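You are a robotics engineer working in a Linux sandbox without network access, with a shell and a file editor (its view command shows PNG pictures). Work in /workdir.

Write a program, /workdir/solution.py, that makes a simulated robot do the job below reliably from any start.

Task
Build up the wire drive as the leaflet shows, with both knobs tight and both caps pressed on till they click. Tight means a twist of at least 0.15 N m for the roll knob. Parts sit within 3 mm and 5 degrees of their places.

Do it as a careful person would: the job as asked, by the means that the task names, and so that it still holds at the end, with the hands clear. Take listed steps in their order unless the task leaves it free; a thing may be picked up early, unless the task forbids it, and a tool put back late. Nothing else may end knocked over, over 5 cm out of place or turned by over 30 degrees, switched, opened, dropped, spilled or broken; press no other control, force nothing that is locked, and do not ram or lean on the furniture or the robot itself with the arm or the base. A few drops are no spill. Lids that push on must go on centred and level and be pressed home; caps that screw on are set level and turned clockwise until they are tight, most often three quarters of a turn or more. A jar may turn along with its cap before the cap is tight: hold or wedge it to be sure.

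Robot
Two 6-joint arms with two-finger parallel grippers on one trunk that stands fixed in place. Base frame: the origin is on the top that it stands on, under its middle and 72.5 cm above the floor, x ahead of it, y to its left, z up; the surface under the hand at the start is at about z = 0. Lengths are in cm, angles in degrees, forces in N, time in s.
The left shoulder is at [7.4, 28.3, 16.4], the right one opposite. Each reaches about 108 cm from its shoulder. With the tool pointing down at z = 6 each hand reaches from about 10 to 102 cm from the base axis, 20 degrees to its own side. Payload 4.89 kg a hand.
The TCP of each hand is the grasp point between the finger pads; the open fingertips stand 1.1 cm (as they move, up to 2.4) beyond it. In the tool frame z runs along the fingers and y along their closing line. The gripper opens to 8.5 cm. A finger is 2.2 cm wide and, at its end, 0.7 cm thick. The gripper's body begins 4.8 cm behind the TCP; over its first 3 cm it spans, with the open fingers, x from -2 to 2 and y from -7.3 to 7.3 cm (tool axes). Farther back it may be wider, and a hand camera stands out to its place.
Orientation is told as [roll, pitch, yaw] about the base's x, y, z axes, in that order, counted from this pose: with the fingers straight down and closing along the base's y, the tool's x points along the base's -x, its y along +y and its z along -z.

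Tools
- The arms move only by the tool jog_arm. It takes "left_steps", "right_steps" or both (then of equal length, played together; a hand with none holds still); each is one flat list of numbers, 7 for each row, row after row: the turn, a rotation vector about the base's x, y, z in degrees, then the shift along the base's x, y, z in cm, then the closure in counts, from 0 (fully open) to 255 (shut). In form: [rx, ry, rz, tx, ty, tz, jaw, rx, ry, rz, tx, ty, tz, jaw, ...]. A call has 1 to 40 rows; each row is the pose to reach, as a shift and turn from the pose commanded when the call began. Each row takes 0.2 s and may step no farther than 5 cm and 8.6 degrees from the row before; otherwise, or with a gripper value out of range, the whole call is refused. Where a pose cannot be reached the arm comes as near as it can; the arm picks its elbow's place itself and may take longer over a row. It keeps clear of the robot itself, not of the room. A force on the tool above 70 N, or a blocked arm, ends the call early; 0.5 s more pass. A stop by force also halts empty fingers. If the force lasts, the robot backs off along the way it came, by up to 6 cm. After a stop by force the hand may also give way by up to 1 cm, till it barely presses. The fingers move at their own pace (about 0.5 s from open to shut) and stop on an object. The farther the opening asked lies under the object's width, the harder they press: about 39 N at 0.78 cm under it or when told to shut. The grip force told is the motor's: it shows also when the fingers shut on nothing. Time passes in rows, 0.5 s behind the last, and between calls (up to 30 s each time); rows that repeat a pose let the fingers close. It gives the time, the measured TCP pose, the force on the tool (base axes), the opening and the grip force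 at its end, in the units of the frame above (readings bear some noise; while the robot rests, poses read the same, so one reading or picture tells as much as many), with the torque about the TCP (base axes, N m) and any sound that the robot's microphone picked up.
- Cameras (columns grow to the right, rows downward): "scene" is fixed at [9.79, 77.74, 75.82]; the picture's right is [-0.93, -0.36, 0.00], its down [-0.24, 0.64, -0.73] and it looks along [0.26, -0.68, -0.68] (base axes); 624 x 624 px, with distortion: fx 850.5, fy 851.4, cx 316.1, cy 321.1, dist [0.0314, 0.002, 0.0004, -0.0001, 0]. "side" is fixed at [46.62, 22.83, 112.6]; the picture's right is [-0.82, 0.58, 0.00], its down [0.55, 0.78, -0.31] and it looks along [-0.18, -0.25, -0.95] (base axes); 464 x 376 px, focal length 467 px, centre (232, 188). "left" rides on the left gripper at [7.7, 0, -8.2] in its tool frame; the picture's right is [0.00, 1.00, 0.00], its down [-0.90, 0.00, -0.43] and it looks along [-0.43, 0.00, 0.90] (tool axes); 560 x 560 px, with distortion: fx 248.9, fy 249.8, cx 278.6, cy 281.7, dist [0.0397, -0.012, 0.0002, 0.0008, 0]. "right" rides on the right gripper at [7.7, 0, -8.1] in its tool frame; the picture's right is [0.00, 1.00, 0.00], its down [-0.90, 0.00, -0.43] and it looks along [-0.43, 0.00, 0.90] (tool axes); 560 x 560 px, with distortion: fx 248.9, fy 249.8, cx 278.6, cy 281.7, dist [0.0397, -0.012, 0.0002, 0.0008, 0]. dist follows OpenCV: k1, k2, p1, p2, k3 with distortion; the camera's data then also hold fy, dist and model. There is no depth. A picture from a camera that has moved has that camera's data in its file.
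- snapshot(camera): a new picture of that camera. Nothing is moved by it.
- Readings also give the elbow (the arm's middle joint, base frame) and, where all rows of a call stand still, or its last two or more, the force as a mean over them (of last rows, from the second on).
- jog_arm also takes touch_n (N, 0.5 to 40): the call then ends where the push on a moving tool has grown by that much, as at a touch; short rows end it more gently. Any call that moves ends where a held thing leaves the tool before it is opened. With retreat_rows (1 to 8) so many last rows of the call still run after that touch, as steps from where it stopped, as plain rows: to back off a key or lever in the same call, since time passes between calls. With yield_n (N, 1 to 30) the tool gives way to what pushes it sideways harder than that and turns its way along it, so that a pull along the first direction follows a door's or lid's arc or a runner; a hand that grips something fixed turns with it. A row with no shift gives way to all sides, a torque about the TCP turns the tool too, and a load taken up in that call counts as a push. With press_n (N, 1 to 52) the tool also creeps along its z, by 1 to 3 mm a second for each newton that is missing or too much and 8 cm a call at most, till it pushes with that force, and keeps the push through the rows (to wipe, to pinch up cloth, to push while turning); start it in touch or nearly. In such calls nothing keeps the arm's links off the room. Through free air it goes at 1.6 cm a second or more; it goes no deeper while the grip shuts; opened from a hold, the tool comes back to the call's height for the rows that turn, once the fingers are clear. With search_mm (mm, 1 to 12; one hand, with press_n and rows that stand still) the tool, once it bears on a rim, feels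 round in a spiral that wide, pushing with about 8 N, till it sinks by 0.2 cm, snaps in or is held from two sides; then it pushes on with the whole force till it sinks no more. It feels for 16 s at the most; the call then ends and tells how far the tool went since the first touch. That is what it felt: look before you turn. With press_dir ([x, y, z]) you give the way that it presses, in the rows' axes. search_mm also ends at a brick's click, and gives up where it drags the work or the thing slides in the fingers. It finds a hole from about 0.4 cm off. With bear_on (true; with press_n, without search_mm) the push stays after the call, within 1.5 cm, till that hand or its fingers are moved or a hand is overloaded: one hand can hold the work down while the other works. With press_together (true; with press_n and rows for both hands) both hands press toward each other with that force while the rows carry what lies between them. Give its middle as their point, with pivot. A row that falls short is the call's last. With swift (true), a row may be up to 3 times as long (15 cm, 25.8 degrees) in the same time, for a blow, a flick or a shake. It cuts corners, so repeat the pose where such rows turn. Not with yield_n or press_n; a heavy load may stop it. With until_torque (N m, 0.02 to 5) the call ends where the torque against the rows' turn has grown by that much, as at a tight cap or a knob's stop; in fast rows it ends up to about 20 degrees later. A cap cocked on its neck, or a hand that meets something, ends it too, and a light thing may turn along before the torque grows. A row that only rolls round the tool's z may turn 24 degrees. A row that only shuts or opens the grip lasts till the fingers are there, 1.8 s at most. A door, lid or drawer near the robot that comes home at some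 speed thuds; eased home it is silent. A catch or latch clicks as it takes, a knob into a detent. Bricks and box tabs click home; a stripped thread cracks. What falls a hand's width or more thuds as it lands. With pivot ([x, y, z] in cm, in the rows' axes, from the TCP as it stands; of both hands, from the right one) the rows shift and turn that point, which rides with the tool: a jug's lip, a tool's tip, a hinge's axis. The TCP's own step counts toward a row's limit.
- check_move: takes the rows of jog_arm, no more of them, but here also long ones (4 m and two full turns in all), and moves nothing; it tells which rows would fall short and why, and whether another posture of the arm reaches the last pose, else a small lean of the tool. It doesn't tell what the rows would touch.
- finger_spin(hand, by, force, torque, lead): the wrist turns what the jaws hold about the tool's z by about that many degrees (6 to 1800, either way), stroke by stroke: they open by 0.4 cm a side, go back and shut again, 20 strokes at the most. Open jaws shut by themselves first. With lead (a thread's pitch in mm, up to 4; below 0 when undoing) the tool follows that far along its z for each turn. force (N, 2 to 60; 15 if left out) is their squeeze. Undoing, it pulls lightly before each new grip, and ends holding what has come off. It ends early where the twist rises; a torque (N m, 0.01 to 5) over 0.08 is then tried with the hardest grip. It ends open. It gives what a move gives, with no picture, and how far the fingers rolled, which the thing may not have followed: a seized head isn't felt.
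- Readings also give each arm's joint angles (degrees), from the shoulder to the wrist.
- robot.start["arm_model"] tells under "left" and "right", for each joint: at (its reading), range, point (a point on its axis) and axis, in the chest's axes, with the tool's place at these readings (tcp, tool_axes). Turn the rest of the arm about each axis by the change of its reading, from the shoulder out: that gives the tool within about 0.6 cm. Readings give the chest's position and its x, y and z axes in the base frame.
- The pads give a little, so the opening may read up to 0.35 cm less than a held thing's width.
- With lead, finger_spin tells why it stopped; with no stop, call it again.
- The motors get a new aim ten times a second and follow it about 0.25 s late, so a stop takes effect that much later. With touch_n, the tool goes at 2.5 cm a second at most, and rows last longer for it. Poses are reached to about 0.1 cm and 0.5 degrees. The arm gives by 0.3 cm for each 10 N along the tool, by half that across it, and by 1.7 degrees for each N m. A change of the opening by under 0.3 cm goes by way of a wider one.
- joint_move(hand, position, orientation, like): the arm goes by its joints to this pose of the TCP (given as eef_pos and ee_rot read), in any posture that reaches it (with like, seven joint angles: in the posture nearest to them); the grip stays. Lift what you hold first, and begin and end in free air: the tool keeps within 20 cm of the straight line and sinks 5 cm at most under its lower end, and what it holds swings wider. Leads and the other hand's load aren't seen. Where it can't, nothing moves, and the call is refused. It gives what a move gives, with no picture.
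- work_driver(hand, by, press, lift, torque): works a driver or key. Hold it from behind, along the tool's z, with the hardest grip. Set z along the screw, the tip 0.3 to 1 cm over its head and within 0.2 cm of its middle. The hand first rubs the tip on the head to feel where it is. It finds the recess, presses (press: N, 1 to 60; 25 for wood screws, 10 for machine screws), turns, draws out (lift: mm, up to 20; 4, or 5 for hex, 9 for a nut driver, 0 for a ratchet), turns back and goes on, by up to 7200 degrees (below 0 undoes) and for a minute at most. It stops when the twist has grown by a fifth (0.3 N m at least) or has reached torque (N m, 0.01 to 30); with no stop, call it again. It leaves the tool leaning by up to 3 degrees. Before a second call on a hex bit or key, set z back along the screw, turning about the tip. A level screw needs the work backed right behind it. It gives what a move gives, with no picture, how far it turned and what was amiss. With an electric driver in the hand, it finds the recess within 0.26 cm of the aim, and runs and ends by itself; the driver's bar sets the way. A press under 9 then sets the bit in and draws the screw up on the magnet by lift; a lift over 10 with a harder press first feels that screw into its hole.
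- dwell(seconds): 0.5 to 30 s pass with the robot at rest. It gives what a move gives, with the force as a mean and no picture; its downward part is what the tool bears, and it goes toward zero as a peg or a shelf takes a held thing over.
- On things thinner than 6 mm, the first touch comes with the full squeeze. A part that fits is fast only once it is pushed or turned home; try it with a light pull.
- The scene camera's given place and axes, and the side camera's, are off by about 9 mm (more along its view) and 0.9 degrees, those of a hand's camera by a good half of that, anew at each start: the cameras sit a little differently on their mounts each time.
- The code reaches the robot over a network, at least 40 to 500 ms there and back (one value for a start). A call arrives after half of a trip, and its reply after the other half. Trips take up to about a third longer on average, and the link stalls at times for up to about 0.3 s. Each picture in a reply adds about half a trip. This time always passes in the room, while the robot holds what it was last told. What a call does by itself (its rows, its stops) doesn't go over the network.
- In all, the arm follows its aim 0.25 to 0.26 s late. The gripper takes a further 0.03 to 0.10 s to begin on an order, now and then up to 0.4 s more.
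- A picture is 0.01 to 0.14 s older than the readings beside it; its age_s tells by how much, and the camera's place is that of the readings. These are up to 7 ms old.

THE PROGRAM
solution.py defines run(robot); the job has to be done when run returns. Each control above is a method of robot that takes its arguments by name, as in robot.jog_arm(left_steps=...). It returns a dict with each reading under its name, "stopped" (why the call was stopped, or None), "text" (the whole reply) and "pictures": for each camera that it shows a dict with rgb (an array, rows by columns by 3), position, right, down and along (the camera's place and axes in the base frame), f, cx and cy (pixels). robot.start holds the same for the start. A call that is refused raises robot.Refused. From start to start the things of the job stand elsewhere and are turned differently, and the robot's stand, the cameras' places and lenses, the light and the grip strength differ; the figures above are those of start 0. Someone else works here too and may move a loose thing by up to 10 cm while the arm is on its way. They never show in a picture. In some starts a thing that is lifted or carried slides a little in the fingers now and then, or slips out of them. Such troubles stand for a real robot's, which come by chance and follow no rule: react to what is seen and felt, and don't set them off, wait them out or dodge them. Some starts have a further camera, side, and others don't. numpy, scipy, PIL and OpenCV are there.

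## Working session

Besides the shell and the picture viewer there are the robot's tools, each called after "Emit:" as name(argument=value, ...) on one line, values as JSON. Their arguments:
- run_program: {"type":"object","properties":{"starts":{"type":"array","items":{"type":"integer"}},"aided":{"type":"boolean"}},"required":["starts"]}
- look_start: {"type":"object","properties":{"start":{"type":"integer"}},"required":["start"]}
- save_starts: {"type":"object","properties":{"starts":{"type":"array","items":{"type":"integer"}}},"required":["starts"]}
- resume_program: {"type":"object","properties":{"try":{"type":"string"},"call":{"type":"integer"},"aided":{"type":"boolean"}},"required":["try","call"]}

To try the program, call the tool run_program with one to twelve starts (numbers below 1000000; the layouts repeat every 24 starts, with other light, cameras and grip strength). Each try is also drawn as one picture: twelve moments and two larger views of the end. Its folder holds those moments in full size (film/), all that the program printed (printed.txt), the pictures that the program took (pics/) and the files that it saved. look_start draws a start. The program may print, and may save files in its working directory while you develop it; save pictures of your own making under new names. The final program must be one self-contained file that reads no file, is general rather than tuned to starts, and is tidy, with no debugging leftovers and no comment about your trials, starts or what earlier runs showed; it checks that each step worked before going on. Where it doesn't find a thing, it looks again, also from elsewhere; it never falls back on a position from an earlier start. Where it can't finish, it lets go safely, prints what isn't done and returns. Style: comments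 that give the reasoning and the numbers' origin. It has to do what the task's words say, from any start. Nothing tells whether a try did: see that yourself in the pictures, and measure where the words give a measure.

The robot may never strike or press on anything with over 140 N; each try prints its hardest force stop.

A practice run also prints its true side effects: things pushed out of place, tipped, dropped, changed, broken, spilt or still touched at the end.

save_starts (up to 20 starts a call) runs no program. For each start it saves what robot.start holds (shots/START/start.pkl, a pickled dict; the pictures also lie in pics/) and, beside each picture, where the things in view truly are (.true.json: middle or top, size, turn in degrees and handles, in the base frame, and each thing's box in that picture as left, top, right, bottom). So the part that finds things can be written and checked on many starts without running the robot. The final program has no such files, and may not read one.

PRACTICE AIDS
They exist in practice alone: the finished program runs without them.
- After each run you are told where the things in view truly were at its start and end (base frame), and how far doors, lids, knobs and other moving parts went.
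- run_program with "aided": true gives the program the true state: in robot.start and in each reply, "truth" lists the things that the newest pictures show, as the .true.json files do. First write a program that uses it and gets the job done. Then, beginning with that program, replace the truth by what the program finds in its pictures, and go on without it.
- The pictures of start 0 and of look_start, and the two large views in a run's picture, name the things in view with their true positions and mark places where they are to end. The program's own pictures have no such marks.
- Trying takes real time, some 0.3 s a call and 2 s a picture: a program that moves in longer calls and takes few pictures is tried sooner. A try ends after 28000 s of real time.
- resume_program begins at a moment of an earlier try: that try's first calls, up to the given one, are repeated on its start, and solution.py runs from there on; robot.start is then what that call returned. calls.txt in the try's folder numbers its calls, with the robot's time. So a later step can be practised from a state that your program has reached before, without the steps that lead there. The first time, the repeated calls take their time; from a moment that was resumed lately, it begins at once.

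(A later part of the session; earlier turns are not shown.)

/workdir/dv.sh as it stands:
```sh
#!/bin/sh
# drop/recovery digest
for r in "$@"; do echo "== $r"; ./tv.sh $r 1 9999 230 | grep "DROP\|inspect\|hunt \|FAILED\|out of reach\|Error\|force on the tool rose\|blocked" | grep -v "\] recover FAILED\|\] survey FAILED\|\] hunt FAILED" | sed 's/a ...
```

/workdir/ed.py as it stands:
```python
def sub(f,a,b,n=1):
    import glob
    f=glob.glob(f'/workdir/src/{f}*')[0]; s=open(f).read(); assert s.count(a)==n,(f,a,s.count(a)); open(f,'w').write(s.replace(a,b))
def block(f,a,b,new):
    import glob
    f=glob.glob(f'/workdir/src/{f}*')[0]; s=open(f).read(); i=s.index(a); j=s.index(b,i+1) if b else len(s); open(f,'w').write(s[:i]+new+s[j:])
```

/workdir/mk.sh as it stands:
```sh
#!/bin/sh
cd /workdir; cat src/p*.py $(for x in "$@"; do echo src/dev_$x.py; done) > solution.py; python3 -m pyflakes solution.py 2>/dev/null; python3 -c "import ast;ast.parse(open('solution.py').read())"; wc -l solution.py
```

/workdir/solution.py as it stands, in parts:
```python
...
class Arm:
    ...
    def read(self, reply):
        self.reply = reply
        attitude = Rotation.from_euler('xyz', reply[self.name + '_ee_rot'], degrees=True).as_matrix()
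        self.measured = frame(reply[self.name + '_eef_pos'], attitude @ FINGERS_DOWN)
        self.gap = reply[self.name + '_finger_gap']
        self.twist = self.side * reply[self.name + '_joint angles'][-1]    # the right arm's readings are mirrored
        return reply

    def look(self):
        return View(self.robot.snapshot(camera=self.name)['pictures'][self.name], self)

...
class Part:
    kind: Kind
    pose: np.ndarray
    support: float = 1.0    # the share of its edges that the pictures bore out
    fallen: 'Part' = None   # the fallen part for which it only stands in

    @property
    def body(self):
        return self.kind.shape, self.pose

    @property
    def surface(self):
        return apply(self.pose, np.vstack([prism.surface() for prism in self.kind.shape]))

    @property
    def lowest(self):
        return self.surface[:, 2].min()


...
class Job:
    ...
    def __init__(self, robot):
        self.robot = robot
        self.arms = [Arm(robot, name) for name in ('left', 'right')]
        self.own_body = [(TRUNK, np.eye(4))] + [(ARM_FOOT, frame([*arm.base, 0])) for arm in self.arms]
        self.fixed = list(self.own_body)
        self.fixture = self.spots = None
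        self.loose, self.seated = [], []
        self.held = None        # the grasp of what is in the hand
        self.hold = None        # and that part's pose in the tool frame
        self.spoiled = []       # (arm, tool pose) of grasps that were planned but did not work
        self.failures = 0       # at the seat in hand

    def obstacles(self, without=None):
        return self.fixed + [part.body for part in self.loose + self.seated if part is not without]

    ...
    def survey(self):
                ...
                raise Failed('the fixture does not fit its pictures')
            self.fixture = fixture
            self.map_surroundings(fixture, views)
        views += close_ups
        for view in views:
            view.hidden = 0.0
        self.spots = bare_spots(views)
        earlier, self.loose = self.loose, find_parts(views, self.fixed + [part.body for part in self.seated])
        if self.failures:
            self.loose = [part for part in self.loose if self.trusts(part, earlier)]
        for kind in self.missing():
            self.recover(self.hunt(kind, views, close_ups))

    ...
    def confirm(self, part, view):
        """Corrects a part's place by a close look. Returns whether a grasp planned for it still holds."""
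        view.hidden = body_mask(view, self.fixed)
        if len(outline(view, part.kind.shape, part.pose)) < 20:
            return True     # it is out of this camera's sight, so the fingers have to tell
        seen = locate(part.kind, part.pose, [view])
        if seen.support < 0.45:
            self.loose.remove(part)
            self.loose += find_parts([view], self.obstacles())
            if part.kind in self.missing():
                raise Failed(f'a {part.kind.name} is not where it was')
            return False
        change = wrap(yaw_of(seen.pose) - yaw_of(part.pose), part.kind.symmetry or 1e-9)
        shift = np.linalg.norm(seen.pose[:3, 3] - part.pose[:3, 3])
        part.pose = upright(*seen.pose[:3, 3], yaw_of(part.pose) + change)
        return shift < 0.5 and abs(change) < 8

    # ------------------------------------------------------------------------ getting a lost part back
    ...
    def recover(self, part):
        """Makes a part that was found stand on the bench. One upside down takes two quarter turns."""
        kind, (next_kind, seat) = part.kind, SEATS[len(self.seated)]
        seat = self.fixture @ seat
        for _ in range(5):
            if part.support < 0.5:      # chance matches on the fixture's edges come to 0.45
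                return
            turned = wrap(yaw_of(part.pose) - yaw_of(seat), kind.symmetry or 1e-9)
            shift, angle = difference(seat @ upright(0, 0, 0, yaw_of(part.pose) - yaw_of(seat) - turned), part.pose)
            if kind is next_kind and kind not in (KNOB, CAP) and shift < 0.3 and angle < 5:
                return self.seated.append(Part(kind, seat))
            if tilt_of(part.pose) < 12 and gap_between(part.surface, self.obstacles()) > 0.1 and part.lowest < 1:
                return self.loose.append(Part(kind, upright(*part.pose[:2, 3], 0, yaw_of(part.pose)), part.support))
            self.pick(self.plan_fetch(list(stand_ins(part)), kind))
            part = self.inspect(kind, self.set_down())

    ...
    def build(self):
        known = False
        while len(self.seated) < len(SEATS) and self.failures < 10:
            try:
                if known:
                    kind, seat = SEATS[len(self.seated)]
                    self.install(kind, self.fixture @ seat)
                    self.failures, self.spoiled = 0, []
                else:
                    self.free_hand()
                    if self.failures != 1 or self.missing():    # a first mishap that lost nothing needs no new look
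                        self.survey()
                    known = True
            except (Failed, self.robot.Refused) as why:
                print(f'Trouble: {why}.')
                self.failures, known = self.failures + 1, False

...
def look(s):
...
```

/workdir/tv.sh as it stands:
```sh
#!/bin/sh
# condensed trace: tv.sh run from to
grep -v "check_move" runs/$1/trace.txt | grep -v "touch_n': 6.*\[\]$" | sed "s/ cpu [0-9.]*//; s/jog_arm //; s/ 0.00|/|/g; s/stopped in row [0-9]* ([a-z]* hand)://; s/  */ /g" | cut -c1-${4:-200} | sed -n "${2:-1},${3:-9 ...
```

Emit:
run_program(starts=[60,67,68,69,70,71], aided=true)

```text
start 60: the program ran to its end; ended at 2035 s after 976 calls; force stops 0; side effects: none; picture: runs/021_start60/film.png
truly, at the start (base frame, cm): wire guide middle [46.1, 8.7, 1.2], turned 97.0 degrees; wire guide middle [16.5, 21.1, 1.2], turned 152.0 degrees; wire guide middle [19.3, -9.8, 1.2], turned -99.0 degrees; roll spacer middle [30.1, -31.9, 0.4], turned 54.0 degrees; drive roll middle [39.9, 20.1, 0.6], turned 56.0 degrees; pressure arm middle [13.9, -2.3, 1.5], turned 65.0 degrees; pressure roll middle [35.7, 9.7, 0.6], turned -54.0 degrees; roll spacer middle [8.3, -24.8, 0.4], turned -82.0 degrees; drive roll middle [24.7, -42.7, 0.6], turned 36.0 degrees; pressure arm middle [37.9, -46.4, 1.5], turned -139.0 degrees; pressure roll middle [46.6, -30.0, 0.6], turned 88.0 degrees; drive guard middle [57.8, -46.7, 1.4], turned -151.0 degrees; roll knob middle [41.5, 1.1, 0.8], turned 19.0 degrees; axle cap middle [23.8, 1.7, 0.7], turned -12.0 degrees; roll knob middle [31.9, -40.0, 0.8], turned 26.0 degrees; axle cap middle [24.3, -31.1, 0.7], turned 67.0 degrees
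truly, at the end (base frame, cm): wire guide middle [35.0, -23.0, 7.2], turned 90.0 degrees; wire guide middle [35.0, -7.0, 7.2], turned 89.0 degrees; wire guide middle [35.0, -14.9, 7.2], turned -90.0 degrees; roll spacer middle [33.1, -18.7, 6.4], turned 84.0 degrees; drive roll middle [33.0, -18.7, 7.4], turned 0.0 degrees; pressure arm middle [38.2, -9.4, 7.5], turned 50.0 degrees; pressure roll middle [36.6, -18.7, 7.4], turned -70.0 degrees; drive roll middle [33.0, -11.3, 7.4], turned 91.0 degrees; pressure arm middle [38.2, -20.6, 7.5], turned -51.0 degrees; pressure roll middle [36.5, -11.3, 7.4], turned 92.0 degrees; drive guard middle [35.6, -14.9, 12.0], turned -90.0 degrees; roll knob middle [33.0, -11.3, 8.8], turned -28.0 degrees; axle cap middle [36.6, -18.7, 8.7], turned 5.0 degrees; roll knob middle [33.0, -18.7, 8.8], turned 54.0 degrees; axle cap middle [36.5, -11.3, 8.7], turned 86.0 degrees
Trouble: test drop.
Trouble: the fingers did not get hold of the pressure arm: they shut to 0.0 cm.
Trouble: a pressure arm is not where it was.
Trouble: test drop.
Trouble: no pressure roll is to be seen within reach.
Trouble: no pressure roll is to be seen within reach.
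Trouble: the right arm did not get through: stopped in row 7 (right hand): the held thing left the tool; the commanded pose is now the measured one.
The wire drive is built up.
seated 16 t 2035.2 calls 976

start 67: the program ran to its end; ended at 1549 s after 708 calls; force stops 0; side effects: none; picture: runs/021_start67/film.png
truly, at the start (base frame, cm): wire guide middle [47.3, 8.2, 1.2], turned -123.0 degrees; wire guide middle [29.0, 10.2, 1.2], turned 115.0 degrees; wire guide middle [36.9, -20.7, 1.2], turned -78.0 degrees; roll spacer middle [25.8, -11.2, 0.4], turned -171.0 degrees; drive roll middle [20.5, 15.2, 0.6], turned -98.0 degrees; pressure arm middle [46.5, 18.2, 1.5], turned 86.0 degrees; pressure roll middle [12.8, -6.4, 0.6], turned 55.0 degrees; roll spacer middle [29.1, -24.8, 0.4], turned -74.0 degrees; drive roll middle [13.8, -20.7, 0.6], turned -160.0 degrees; pressure arm middle [21.5, -22.6, 1.5], turned -57.0 degrees; pressure roll middle [33.7, -32.0, 0.6], turned 141.0 degrees; drive guard middle [56.2, -21.8, 1.4], turned -46.0 degrees; roll knob middle [39.7, 17.9, 0.8], turned -179.0 degrees; axle cap middle [34.4, 18.6, 0.7], turned 151.0 degrees; roll knob middle [24.4, 8.1, 0.8], turned 89.0 degrees; axle cap middle [21.6, -2.2, 0.7], turned 84.0 degrees
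truly, at the end (base frame, cm): wire guide middle [35.0, -13.0, 7.2], turned -90.0 degrees; wire guide middle [35.0, 3.0, 7.2], turned 90.0 degrees; wire guide middle [35.0, -5.0, 7.2], turned -90.0 degrees; roll spacer middle [33.0, -1.3, 6.4], turned 134.0 degrees; drive roll middle [33.0, -8.7, 7.4], turned -89.0 degrees; pressure arm middle [38.2, -10.6, 7.5], turned -51.0 degrees; pressure roll middle [36.7, -8.7, 7.4], turned 20.0 degrees; roll spacer middle [33.0, -8.6, 6.4], turned -19.0 degrees; drive roll middle [33.0, -1.3, 7.4], turned 179.0 degrees; pressure arm middle [38.2, 0.6, 7.5], turned 51.0 degrees; pressure roll middle [36.6, -1.3, 7.4], turned -176.0 degrees; drive guard middle [35.6, -5.0, 12.0], turned -90.0 degrees; roll knob middle [33.0, -1.3, 8.8], turned 126.0 degrees; axle cap middle [36.6, -1.3, 8.7], turned 137.0 degrees; roll knob middle [33.0, -8.7, 8.8], turned 60.0 degrees; axle cap middle [36.6, -8.7, 8.7], turned 73.0 degrees
Trouble: the wire guide has slid in the fingers.
Trouble: test drop.
Trouble: test drop.
Trouble: test drop.
Trouble: test drop.
The wire drive is built up.
seated 16 t 1549.2 calls 708

start 68: the program ran to its end; ended at 1537 s after 772 calls; force stops 0; side effects: none; picture: runs/021_start68/film.png
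truly, at the start (base frame, cm): wire guide middle [21.6, -10.8, 1.2], turned -119.0 degrees; wire guide middle [36.6, 1.7, 1.2], turned -61.0 degrees; wire guide middle [27.2, -2.7, 1.2], turned 150.0 degrees; roll spacer middle [29.7, 3.8, 0.4], turned 59.0 degrees; drive roll middle [13.8, -9.5, 0.6], turned -38.0 degrees; pressure arm middle [14.8, 1.3, 1.5], turned -152.0 degrees; pressure roll middle [35.2, 12.8, 0.6], turned -99.0 degrees; roll spacer middle [21.2, -29.5, 0.4], turned 1.0 degrees; drive roll middle [52.3, -20.7, 0.6], turned 140.0 degrees; pressure arm middle [37.8, -39.9, 1.5], turned -174.0 degrees; pressure roll middle [18.8, -37.6, 0.6], turned -132.0 degrees; drive guard middle [57.9, -47.0, 1.4], turned -92.0 degrees; roll knob middle [35.8, -3.3, 0.8], turned 25.0 degrees; axle cap middle [25.9, 10.9, 0.7], turned -162.0 degrees; roll knob middle [45.9, -42.6, 0.8], turned -1.0 degrees; axle cap middle [24.1, -25.6, 0.7], turned 106.0 degrees
truly, at the end (base frame, cm): wire guide middle [35.0, -28.0, 7.2], turned -90.0 degrees; wire guide middle [35.0, -11.9, 7.2], turned -90.0 degrees; wire guide middle [35.0, -20.0, 7.2], turned 90.0 degrees; roll spacer middle [33.1, -23.7, 6.4], turned 29.0 degrees; drive roll middle [33.0, -23.7, 7.4], turned -92.0 degrees; pressure arm middle [38.2, -14.3, 7.5], turned 49.0 degrees; pressure roll middle [36.5, -23.8, 7.4], turned -115.0 degrees; drive roll middle [33.0, -16.3, 7.4], turned 179.0 degrees; pressure arm middle [38.1, -25.6, 7.5], turned -50.0 degrees; pressure roll middle [36.5, -16.2, 7.4], turned -77.0 degrees; drive guard middle [35.7, -20.0, 12.0], turned -90.0 degrees; roll knob middle [33.0, -16.3, 8.8], turned -1.0 degrees; axle cap middle [36.5, -23.7, 8.7], turned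 -157.0 degrees; roll knob middle [33.0, -23.7, 8.8], turned 8.0 degrees; axle cap middle [36.5, -16.2, 8.7], turned -164.0 degrees
Trouble: the left arm did not get through: stopped in row 1 (left hand): the held thing left the tool; the commanded pose is now the measured one.
Trouble: no wire guide is to be seen within reach.
Trouble: test drop.
The wire drive is built up.
seated 16 t 1537.4 calls 772

start 69: the program ran to its end; ended at 1898 s after 877 calls; force stops 0; side effects: none; picture: runs/021_start69/film.png
truly, at the start (base frame, cm): wire guide middle [9.8, -27.3, 1.2], turned 145.0 degrees; wire guide middle [34.2, 5.3, 1.2], turned 59.0 degrees; wire guide middle [43.6, -11.1, 1.2], turned 110.0 degrees; roll spacer middle [42.8, -5.2, 0.4], turned 46.0 degrees; drive roll middle [23.9, 17.0, 0.6], turned -99.0 degrees; pressure arm middle [21.2, 1.9, 1.5], turned 142.0 degrees; pressure roll middle [42.1, 8.7, 0.6], turned -50.0 degrees; roll spacer middle [14.6, -0.4, 0.4], turned -161.0 degrees; drive roll middle [15.8, -13.3, 0.6], turned 71.0 degrees; pressure arm middle [40.4, -51.4, 1.5], turned 14.0 degrees; pressure roll middle [28.8, -29.6, 0.6], turned 104.0 degrees; drive guard middle [49.5, -34.4, 1.4], turned -166.0 degrees; roll knob middle [42.6, 1.9, 0.8], turned -115.0 degrees; axle cap middle [33.1, 12.1, 0.7], turned 66.0 degrees; roll knob middle [21.0, -44.0, 0.8], turned -80.0 degrees; axle cap middle [31.6, -44.3, 0.7], turned -119.0 degrees
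truly, at the end (base frame, cm): wire guide middle [30.0, -23.0, 7.2], turned 89.0 degrees; wire guide middle [30.0, -15.0, 7.2], turned 90.0 degrees; wire guide middle [30.0, -7.0, 7.2], turned 90.0 degrees; roll spacer middle [28.0, -11.3, 6.4], turned 97.0 degrees; drive roll middle [28.0, -18.7, 7.4], turned -88.0 degrees; pressure arm middle [33.1, -9.4, 7.5], turned 49.0 degrees; pressure roll middle [31.6, -18.7, 7.4], turned -62.0 degrees; roll spacer middle [27.9, -18.7, 6.4], turned 169.0 degrees; drive roll middle [28.0, -11.3, 7.4], turned 0.0 degrees; pressure arm middle [33.2, -20.6, 7.5], turned -50.0 degrees; pressure roll middle [31.5, -11.3, 7.4], turned -150.0 degrees; drive guard middle [30.6, -15.0, 12.0], turned -90.0 degrees; roll knob middle [28.0, -18.7, 8.8], turned -20.0 degrees; axle cap middle [31.6, -18.7, 8.7], turned 51.0 degrees; roll knob middle [28.0, -11.3, 8.8], turned -115.0 degrees; axle cap middle [31.5, -11.3, 8.7], turned -53.0 degrees
Trouble: a wire guide is not where it was.
Trouble: test drop.
Trouble: test drop.
Trouble: test drop.
Trouble: test drop.
The wire drive is built up.
seated 16 t 1898.3 calls 877

start 70: the program ran to its end; ended at 1812 s after 979 calls; force stops 0; side effects: none; picture: runs/021_start70/film.png
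truly, at the start (base frame, cm): wire guide middle [27.4, -32.9, 1.2], turned 99.0 degrees; wire guide middle [43.0, -40.7, 1.2], turned 170.0 degrees; wire guide middle [19.2, -11.7, 1.2], turned 138.0 degrees; roll spacer middle [19.2, 1.1, 0.4], turned 139.0 degrees; drive roll middle [27.4, -1.5, 0.6], turned 178.0 degrees; pressure arm middle [29.8, 3.5, 1.5], turned 6.0 degrees; pressure roll middle [51.9, -17.5, 0.6], turned 4.0 degrees; roll spacer middle [23.5, -7.9, 0.4], turned -14.0 degrees; drive roll middle [16.3, -36.3, 0.6], turned -107.0 degrees; pressure arm middle [28.0, -40.9, 1.5], turned 91.0 degrees; pressure roll middle [22.1, -28.4, 0.6], turned 13.0 degrees; drive guard middle [61.1, -38.5, 1.4], turned 128.0 degrees; roll knob middle [28.6, 17.0, 0.8], turned -59.0 degrees; axle cap middle [19.1, 15.7, 0.7], turned 141.0 degrees; roll knob middle [46.7, -52.6, 0.8], turned -98.0 degrees; axle cap middle [52.7, -22.7, 0.7], turned -119.0 degrees
truly, at the end (base frame, cm): wire guide middle [35.0, -7.0, 7.2], turned 90.0 degrees; wire guide middle [35.0, -23.0, 7.2], turned -91.0 degrees; wire guide middle [35.0, -14.9, 7.2], turned 90.0 degrees; roll spacer middle [33.0, -11.3, 6.4], turned 134.0 degrees; drive roll middle [33.0, -18.7, 7.4], turned -177.0 degrees; pressure arm middle [38.2, -20.6, 7.5], turned -50.0 degrees; pressure roll middle [36.6, -18.7, 7.4], turned 31.0 degrees; roll spacer middle [33.0, -18.7, 6.4], turned 15.0 degrees; drive roll middle [33.0, -11.3, 7.4], turned -91.0 degrees; pressure arm middle [38.2, -9.4, 7.5], turned 50.0 degrees; pressure roll middle [36.6, -11.3, 7.4], turned 18.0 degrees; drive guard middle [35.6, -15.0, 12.0], turned -90.0 degrees; roll knob middle [33.0, -11.3, 8.8], turned -111.0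 degrees; axle cap middle [36.6, -11.3, 8.7], turned 124.0 degrees; roll knob middle [33.0, -18.7, 8.8], turned -76.0 degrees; axle cap middle [36.6, -18.7, 8.7], turned -114.0 degrees
Trouble: test drop.
Trouble: test drop.
Trouble: no drive roll could be taken up.
Trouble: test drop.
Trouble: test drop.
Trouble: test drop.
The wire drive is built up.
seated 16 t 1811.6 calls 979

start 71: the program ran to its end; ended at 1546 s after 842 calls; force stops 0; side effects: none; picture: runs/021_start71/film.png
truly, at the start (base frame, cm): wire guide middle [30.4, 17.1, 1.2], turned -21.0 degrees; wire guide middle [38.1, -30.8, 1.2], turned -173.0 degrees; wire guide middle [43.5, 13.0, 1.2], turned 125.0 degrees; roll spacer middle [21.8, 8.5, 0.4], turned -179.0 degrees; drive roll middle [24.7, 14.7, 0.6], turned -86.0 degrees; pressure arm middle [21.3, 0.5, 1.5], turned 166.0 degrees; pressure roll middle [16.1, 23.8, 0.6], turned -123.0 degrees; roll spacer middle [28.9, -33.4, 0.4], turned 167.0 degrees; drive roll middle [46.7, 2.7, 0.6], turned -44.0 degrees; pressure arm middle [26.1, -21.4, 1.5], turned -153.0 degrees; pressure roll middle [22.8, -11.8, 0.6], turned -165.0 degrees; drive guard middle [54.6, -24.4, 1.4], turned -6.0 degrees; roll knob middle [47.7, 11.5, 0.8], turned -102.0 degrees; axle cap middle [27.8, 8.8, 0.7], turned -136.0 degrees; roll knob middle [15.8, -9.4, 0.8], turned -96.0 degrees; axle cap middle [23.7, -33.5, 0.7], turned 117.0 degrees
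truly, at the end (base frame, cm): wire guide middle [35.0, -5.0, 7.2], turned -90.0 degrees; wire guide middle [35.0, -13.0, 7.2], turned -90.0 degrees; wire guide middle [35.0, 3.0, 7.2], turned 90.0 degrees; roll spacer middle [33.1, -8.7, 6.4], turned 160.0 degrees; drive roll middle [33.0, -8.7, 7.4], turned -92.0 degrees; pressure arm middle [38.2, -10.6, 7.5], turned -50.0 degrees; pressure roll middle [36.6, -1.3, 7.4], turned -122.0 degrees; roll spacer middle [33.0, -1.3, 6.4], turned -120.0 degrees; drive roll middle [33.0, -1.3, 7.4], turned -90.0 degrees; pressure arm middle [38.2, 0.6, 7.5], turned 50.0 degrees; pressure roll middle [36.5, -8.7, 7.4], turned -30.0 degrees; drive guard middle [35.7, -5.0, 12.0], turned -90.0 degrees; roll knob middle [33.0, -1.3, 8.8], turned -118.0 degrees; axle cap middle [36.6, -8.7, 8.7], turned -142.0 degrees; roll knob middle [33.0, -8.7, 8.8], turned -133.0 degrees; axle cap middle [36.6, -1.3, 8.7], turned 158.0 degrees
Trouble: test drop.
Trouble: the right arm did not get through: stopped in row 4 (right hand): the held thing left the tool; the commanded pose is now the measured one.
Trouble: the right arm did not get through: stopped in row 8 (right hand): the held thing left the tool; the commanded pose is now the measured one.
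Trouble: the drive roll has slid in the fingers.
Trouble: test drop.
Trouble: test drop.
The wire drive is built up.
seated 16 t 1545.9 calls 842
```

```bash
cd /workdir; N=60 ./dv.sh 021_start60 | sed -n 2,24p | cut -c1-140; N=12 ./dv.sh 021_start68 | cut -c1-140;  for r in 67 71; do ./tv.sh 021_start$r 1 9999 200 | grep -B3 "check_hold FAILED" | grep -v "head pan" | cut -c1-130; done; ./tv.sh 021_start70 1 9999 200 | grep -v "head pan\|look \|sup " | grep -B14 "could be taken\|survey F" | grep -A16 "DROP 7\|DROP 8" | cut -c1-150 | head -40
```

```text
[183 311] === DROP 5 parm way (38.34 -44.53 16.56|52.8 0.3)
[257 435] inspect [ 42. -44. 0.6] parm mid[ 41.1 -44. 3.7] tilt 77 sup 0.68 T(([ 1.3, 1.7, -0.6]), 103)
[257 435] hunt parm mid[ 41.1 -44. 3.7] tilt 77 sup 0.68 T(([ 1.3, 1.7, -0.6]), 103)
[266 476] pick FAILED nohold the parm: they shut to 0.0 cm
[334 592] inspect [ 42. -43.6 0.6] parm mid[ 41. -44. 3.7] tilt 77 sup 0.70 T(([ 1.4, 1.7, -0.6]), 103)
[334 592] hunt parm mid[ 41. -44. 3.7] tilt 77 sup 0.70 T(([ 1.4, 1.7, -0.6]), 103)
[365 669] inspect [ 38. -54. 1.] parm mid[ 37.7 -55.1 0.9] tilt 91 sup 0.81 T(([ 0., 0., -0.]), 90)
[399 743] inspect [ 38.1 -56. 1. ] parm mid[ 38.8 -56.1 1.5] tilt 0 sup 0.90 T(([ 0., -0., -0.]), 0)
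[420 800] pick FAILED a parm is not where it was
[552 1025] === DROP 9 proll way (36.47 -18.48 13.28|-15.1 0.3)
[609 1107] hunt proll mid[39.3 -8.3 7.6] tilt 77 sup 0.45 T(([-4.8, -7.6, 1.3]), 166)
[625 1163] plan_fetch FAILED no proll is to be seen within reach
[677 1240] hunt proll mid[ 36.9 -11.1 7.5] tilt 75 sup 0.44 T(([-2.4, -4.8, 1.4]), 166)
[677 1240] plan_fetch FAILED no proll is to be seen within reach
[761 1361] inspect [ 5.2 33.2 0.6] proll mid[ 4.8 32.8 2.3] tilt 68 sup 0.03 T(([ 29.7, -48.7, 6.6]), 166)
[761 1361] hunt proll mid[ 34.5 -15.9 9. ] tilt 11 sup 0.52 T(([-0. , 0. , -0.1]), 166)
[789 1436] inspect [ 18. -11.9 1. ] proll mid[ 18. -12. 0.6] tilt 1 sup 0.82 T(([ 0., -0., -0.]), 180)
[800 1455] insert FAILED the right arm did not get through: the held thing left the tool; the commanded pose is now the measured one
The wire drive is built up.
seated 16 t 2035.2 calls 976
== 021_start68
[65 90] insert FAILED the left arm did not get through: the held thing left the tool; the commanded pose is now the measured one
[135 195] inspect [39.2 0.8 0.6] guide mid[39.5 0.8 2.4] tilt 108 sup 0.16 T(([-0.6, -0.1, -1.8]), 90)
[135 195] hunt guide mid[39.5 0.8 2.4] tilt 108 sup 0.16 T(([-0.6, -0.1, -1.8]), 90)
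[169 253] plan_fetch FAILED no guide is to be seen within reach
[238 358] inspect [36.4 9.6 0.6] guide mid[35.8 9. 0.6] tilt 90 sup 0.69 T(([ 0., 0., -0.]), 90)
[238 358] hunt guide mid[35.8 9. 0.6] tilt 90 sup 0.69 T(([ 0., 0., -0.]), 90)
[266 410] inspect [31.9 21.9 1. ] guide mid[31.9 21.9 0.6] tilt 89 sup 0.70 T(([-0., -0., -0.]), 90)
[299 468] inspect [38.1 42. 1. ] guide mid[38.7 43.1 0.6] tilt 89 sup 0.72 T(([-0., 0., -0.]), 90)
[333 530] inspect [38.1 39.9 1. ] guide mid[38. 39.8 1.2] tilt 1 sup 0.74 T(([-0., -0., -0.]), 0)
[600 1260] === DROP 14 axle cap plate (30.67 -28.62 16.46|-9.6 0.1)
[674 1365] inspect [ 24. -15.6 0.6] axle cap mid[ 24.1 -15.7 0.9] tilt 90 sup 0.77 T(([0. , 0.1, 0. ]), 90)
[674 1365] hunt axle cap mid[ 24.1 -15.7 0.9] tilt 90 sup 0.77 T(([0. , 0.1, 0. ]), 90)
The wire drive is built up.
seated 16 t 1537.4 calls 772
[83 135] pick True (47.30 8.20|-122.9 0.0) gap 2.03
[86 139] look 20 held err(tool) [-0.05 0.03 0.02] yaw -0 tilt 0
[86 139] check_hold sup 0.65 diff 0.02 1.4
[86 139] check_hold FAILED the wire guide has slid in the fingers
[431 633] pick True (24.65 14.73|93.4 0.0) gap 4.00
[434 637] look 91 held err(tool) [-0.07 0.03 0.25] yaw 7 tilt 0
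[434 637] check_hold sup 0.52 diff 0.14 6.2
[434 637] check_hold FAILED the drive roll has slid in the fingers
```

```bash
cd /workdir; ./tv.sh 021_start70 1 9999 200 | grep -v "head pan\|look \|sup 0\.[0-9]* diff" | grep "DROP\|drive roll\|survey\|set_down" | cut -c1-150 | head -34; ./tv.sh 021_start68 1 9999 200 | grep "plan_fetch\|set_down" | head -9 | cut -c1-150
```

```text
[54 71] survey F(35.78 -14.99|-0.1 0.0) 16 loose [('cap', 19, 16, 0.55)]
[102 155] set_down [ 38. -36. 1.]
[149 227] === DROP 4 roll spacer way (33.00 -11.36 12.07|-60.1 0.0)
[239 320] survey F(35.78 -14.99|-0.1 0.0) 11 loose []
[252 368] === DROP 5 pressure arm way (33.17 -1.30 16.38|-5.4 0.1)
[304 434] survey F(35.78 -14.99|-0.1 0.0) 11 loose []
[336 490] set_down [ 38.1 -44.1 1. ]
[355 522] plan_fetch left drive roll (27.47 -1.52|87.8 0.0) w4.0 tool(27.26 -1.28 2.75|-47.2 -25.0) room 1.35
[359 528] plan_fetch left drive roll (27.33 -1.42|100.2 0.0) w4.0 tool(27.13 -1.18 2.75|-49.8 -25.0) room 1.61
[363 533] plan_fetch left drive roll (27.42 -1.53|87.0 0.0) w4.0 tool(27.21 -1.29 2.75|-48.0 -25.0) room 1.44
[367 537] plan_fetch left drive roll (27.34 -1.40|96.9 0.0) w4.0 tool(27.15 -1.15 2.75|-53.1 -25.0) room 1.75
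[371 542] plan_fetch left drive roll (27.44 -1.53|87.6 0.0) w4.0 tool(27.22 -1.30 2.75|-47.4 -25.0) room 1.39
[377 554] plan_fetch right drive roll (27.38 -1.40|102.0 0.0) w4.0 tool(27.39 -1.15 2.73|87.0 20.0) room 1.03
[381 561] plan_fetch right drive roll (27.40 -1.53|88.5 0.0) w4.0 tool(27.41 -1.28 2.73|88.5 20.0) room 0.98
[394 581] set_down [20. 0. 1.]
[398 588] plan_direct left drive roll (20.02 0.02|89.9 0.0) w4.0 tool(20.02 0.02 2.49|-0.1 0.0) room 2.88 yaw -0
[417 623] plan_fetch right drive roll (16.25 -36.27|72.3 0.0) w4.0 tool(17.41 -36.02 2.53|12.3 50.0) room 2.25
[430 644] set_down [ 38.1 -36. 1. ]
[432 644] plan_direct right drive roll (38.05 -35.98|59.8 0.0) w4.0 tool(38.05 -35.98 2.49|-30.2 0.0) room 3.82 yaw -0
[476 713] set_down [ 18.1 -11.9 1. ]
[505 758] === DROP 11 roll knob way (32.96 -18.68 16.55|15.0 0.1)
[594 896] set_down [ 44. -40. 1.]
[609 922] survey F(35.78 -14.99|-0.1 0.0) 5 loose [('cap', 19, 16, 0.59)]
[677 1316] === DROP 14 axle cap way (36.59 -11.40 13.43|-30.1 0.2)
[782 1444] set_down [ 38. -40. 1.]
[815 1500] set_down [ 42. -39.9 1. ]
[831 1530] survey F(35.78 -14.99|-0.1 0.0) 2 loose []
[859 1578] === DROP 15 drive guard way (43.97 -18.74 16.62|96.0 0.3)
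[946 1735] set_down [ 50. -44. 1.]
[961 1756] survey F(35.78 -14.99|-0.1 0.0) 1 loose []
[169 253] plan_fetch FAILED no wire guide is to be seen within reach
[239 358] plan_fetch left wire guide (35.80 9.00|-80.3 0.0) w2.4 tool(35.80 9.00 2.62|-80.3 0.0) room 1.55
[251 385] set_down [31.9 21.9 1. ]
[267 410] plan_fetch left wire guide (31.94 21.92|29.6 0.0) w2.0 tool(31.94 21.92 2.61|-150.4 0.0) room 4.69
[284 443] set_down [38.1 42. 1. ]
[300 468] plan_fetch left wire guide (38.70 43.06|-119.4 0.0) w2.0 tool(38.89 43.40 2.85|-119.4 -25.0) room 8.74
[318 505] set_down [38.1 39.9 1. ]
[369 595] plan_fetch right roll spacer (21.22 -29.47|90.5 0.0) w2.6 tool(21.47 -29.32 2.79|30.5 20.0) room 1.41
[382 618] set_down [ 38.1 -50. 1. ]
```

```bash
cd /workdir; cat > /tmp/e.py <<'E'
from ed import *
sub('p4','''    fallen: 'Part' = None   # the fallen part for which it only stands in
''','''    fallen: 'Part' = None   # the fallen part for which it only stands in
    close_looks: int = 0
''')
sub('p7','''        return shift < 0.5 and abs(change) < 8
''','''        part.close_looks += 1
        # Where close looks go on differing about the yaw, the look at the held part has the last word.
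        return shift < 0.5 and (abs(change) < 8 or part.close_looks > 1)
''')
sub('p7','''        if self.failures:
            self.loose = [part''','''        if earlier:
            self.loose = [part''')
sub('p7','''        self.failures = 0       # at the seat in hand
''','''        self.failures = 0       # at the seat in hand
        # Pictures that show nothing of use can leave numpy or OpenCV with empty data; that too calls for a new look.
        self.troubles = Failed, robot.Refused, ValueError, cv2.error
''')
sub('p7',"except (Failed, self.robot.Refused) as why:","except self.troubles as why:",2)
sub('p7',"# chance matches on the fixture's edges come to 0.45","# the fixture's own edges can lend a false match up to 0.45")
E
python3 /tmp/e.py; ./mk.sh; grep -n "#" solution.py | grep -i "trial\|run\b\|start [0-9]\|earlier\|debug\|test" ; grep -n "open(\|pickle\|truth" solution.py; awk 'length>130' solution.py | wc -l; awk '{ if (length>m) m=length } END {print m}' solution.py; python3 - <<'E'
import ast,re,collections
s=open('/workdir/solution.py').read(); t=ast.parse(s)
names=[n.name for n in ast.walk(t) if isinstance(n,(ast.FunctionDef,ast.ClassDef))]+[x.id for n in t.body if isinstance(n,ast.Assign) for tg in n.targets for x in ast.walk(tg) if isinstance(x,ast.Name)]
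print([n for n in names if len(re.findall(r'\b'+n+r'\b',s))<2])
E
```

```text
1709 solution.py
187:            # Past half a turn, the same attitude is told the long way round, so that the rows run on.
1
131
[]
```

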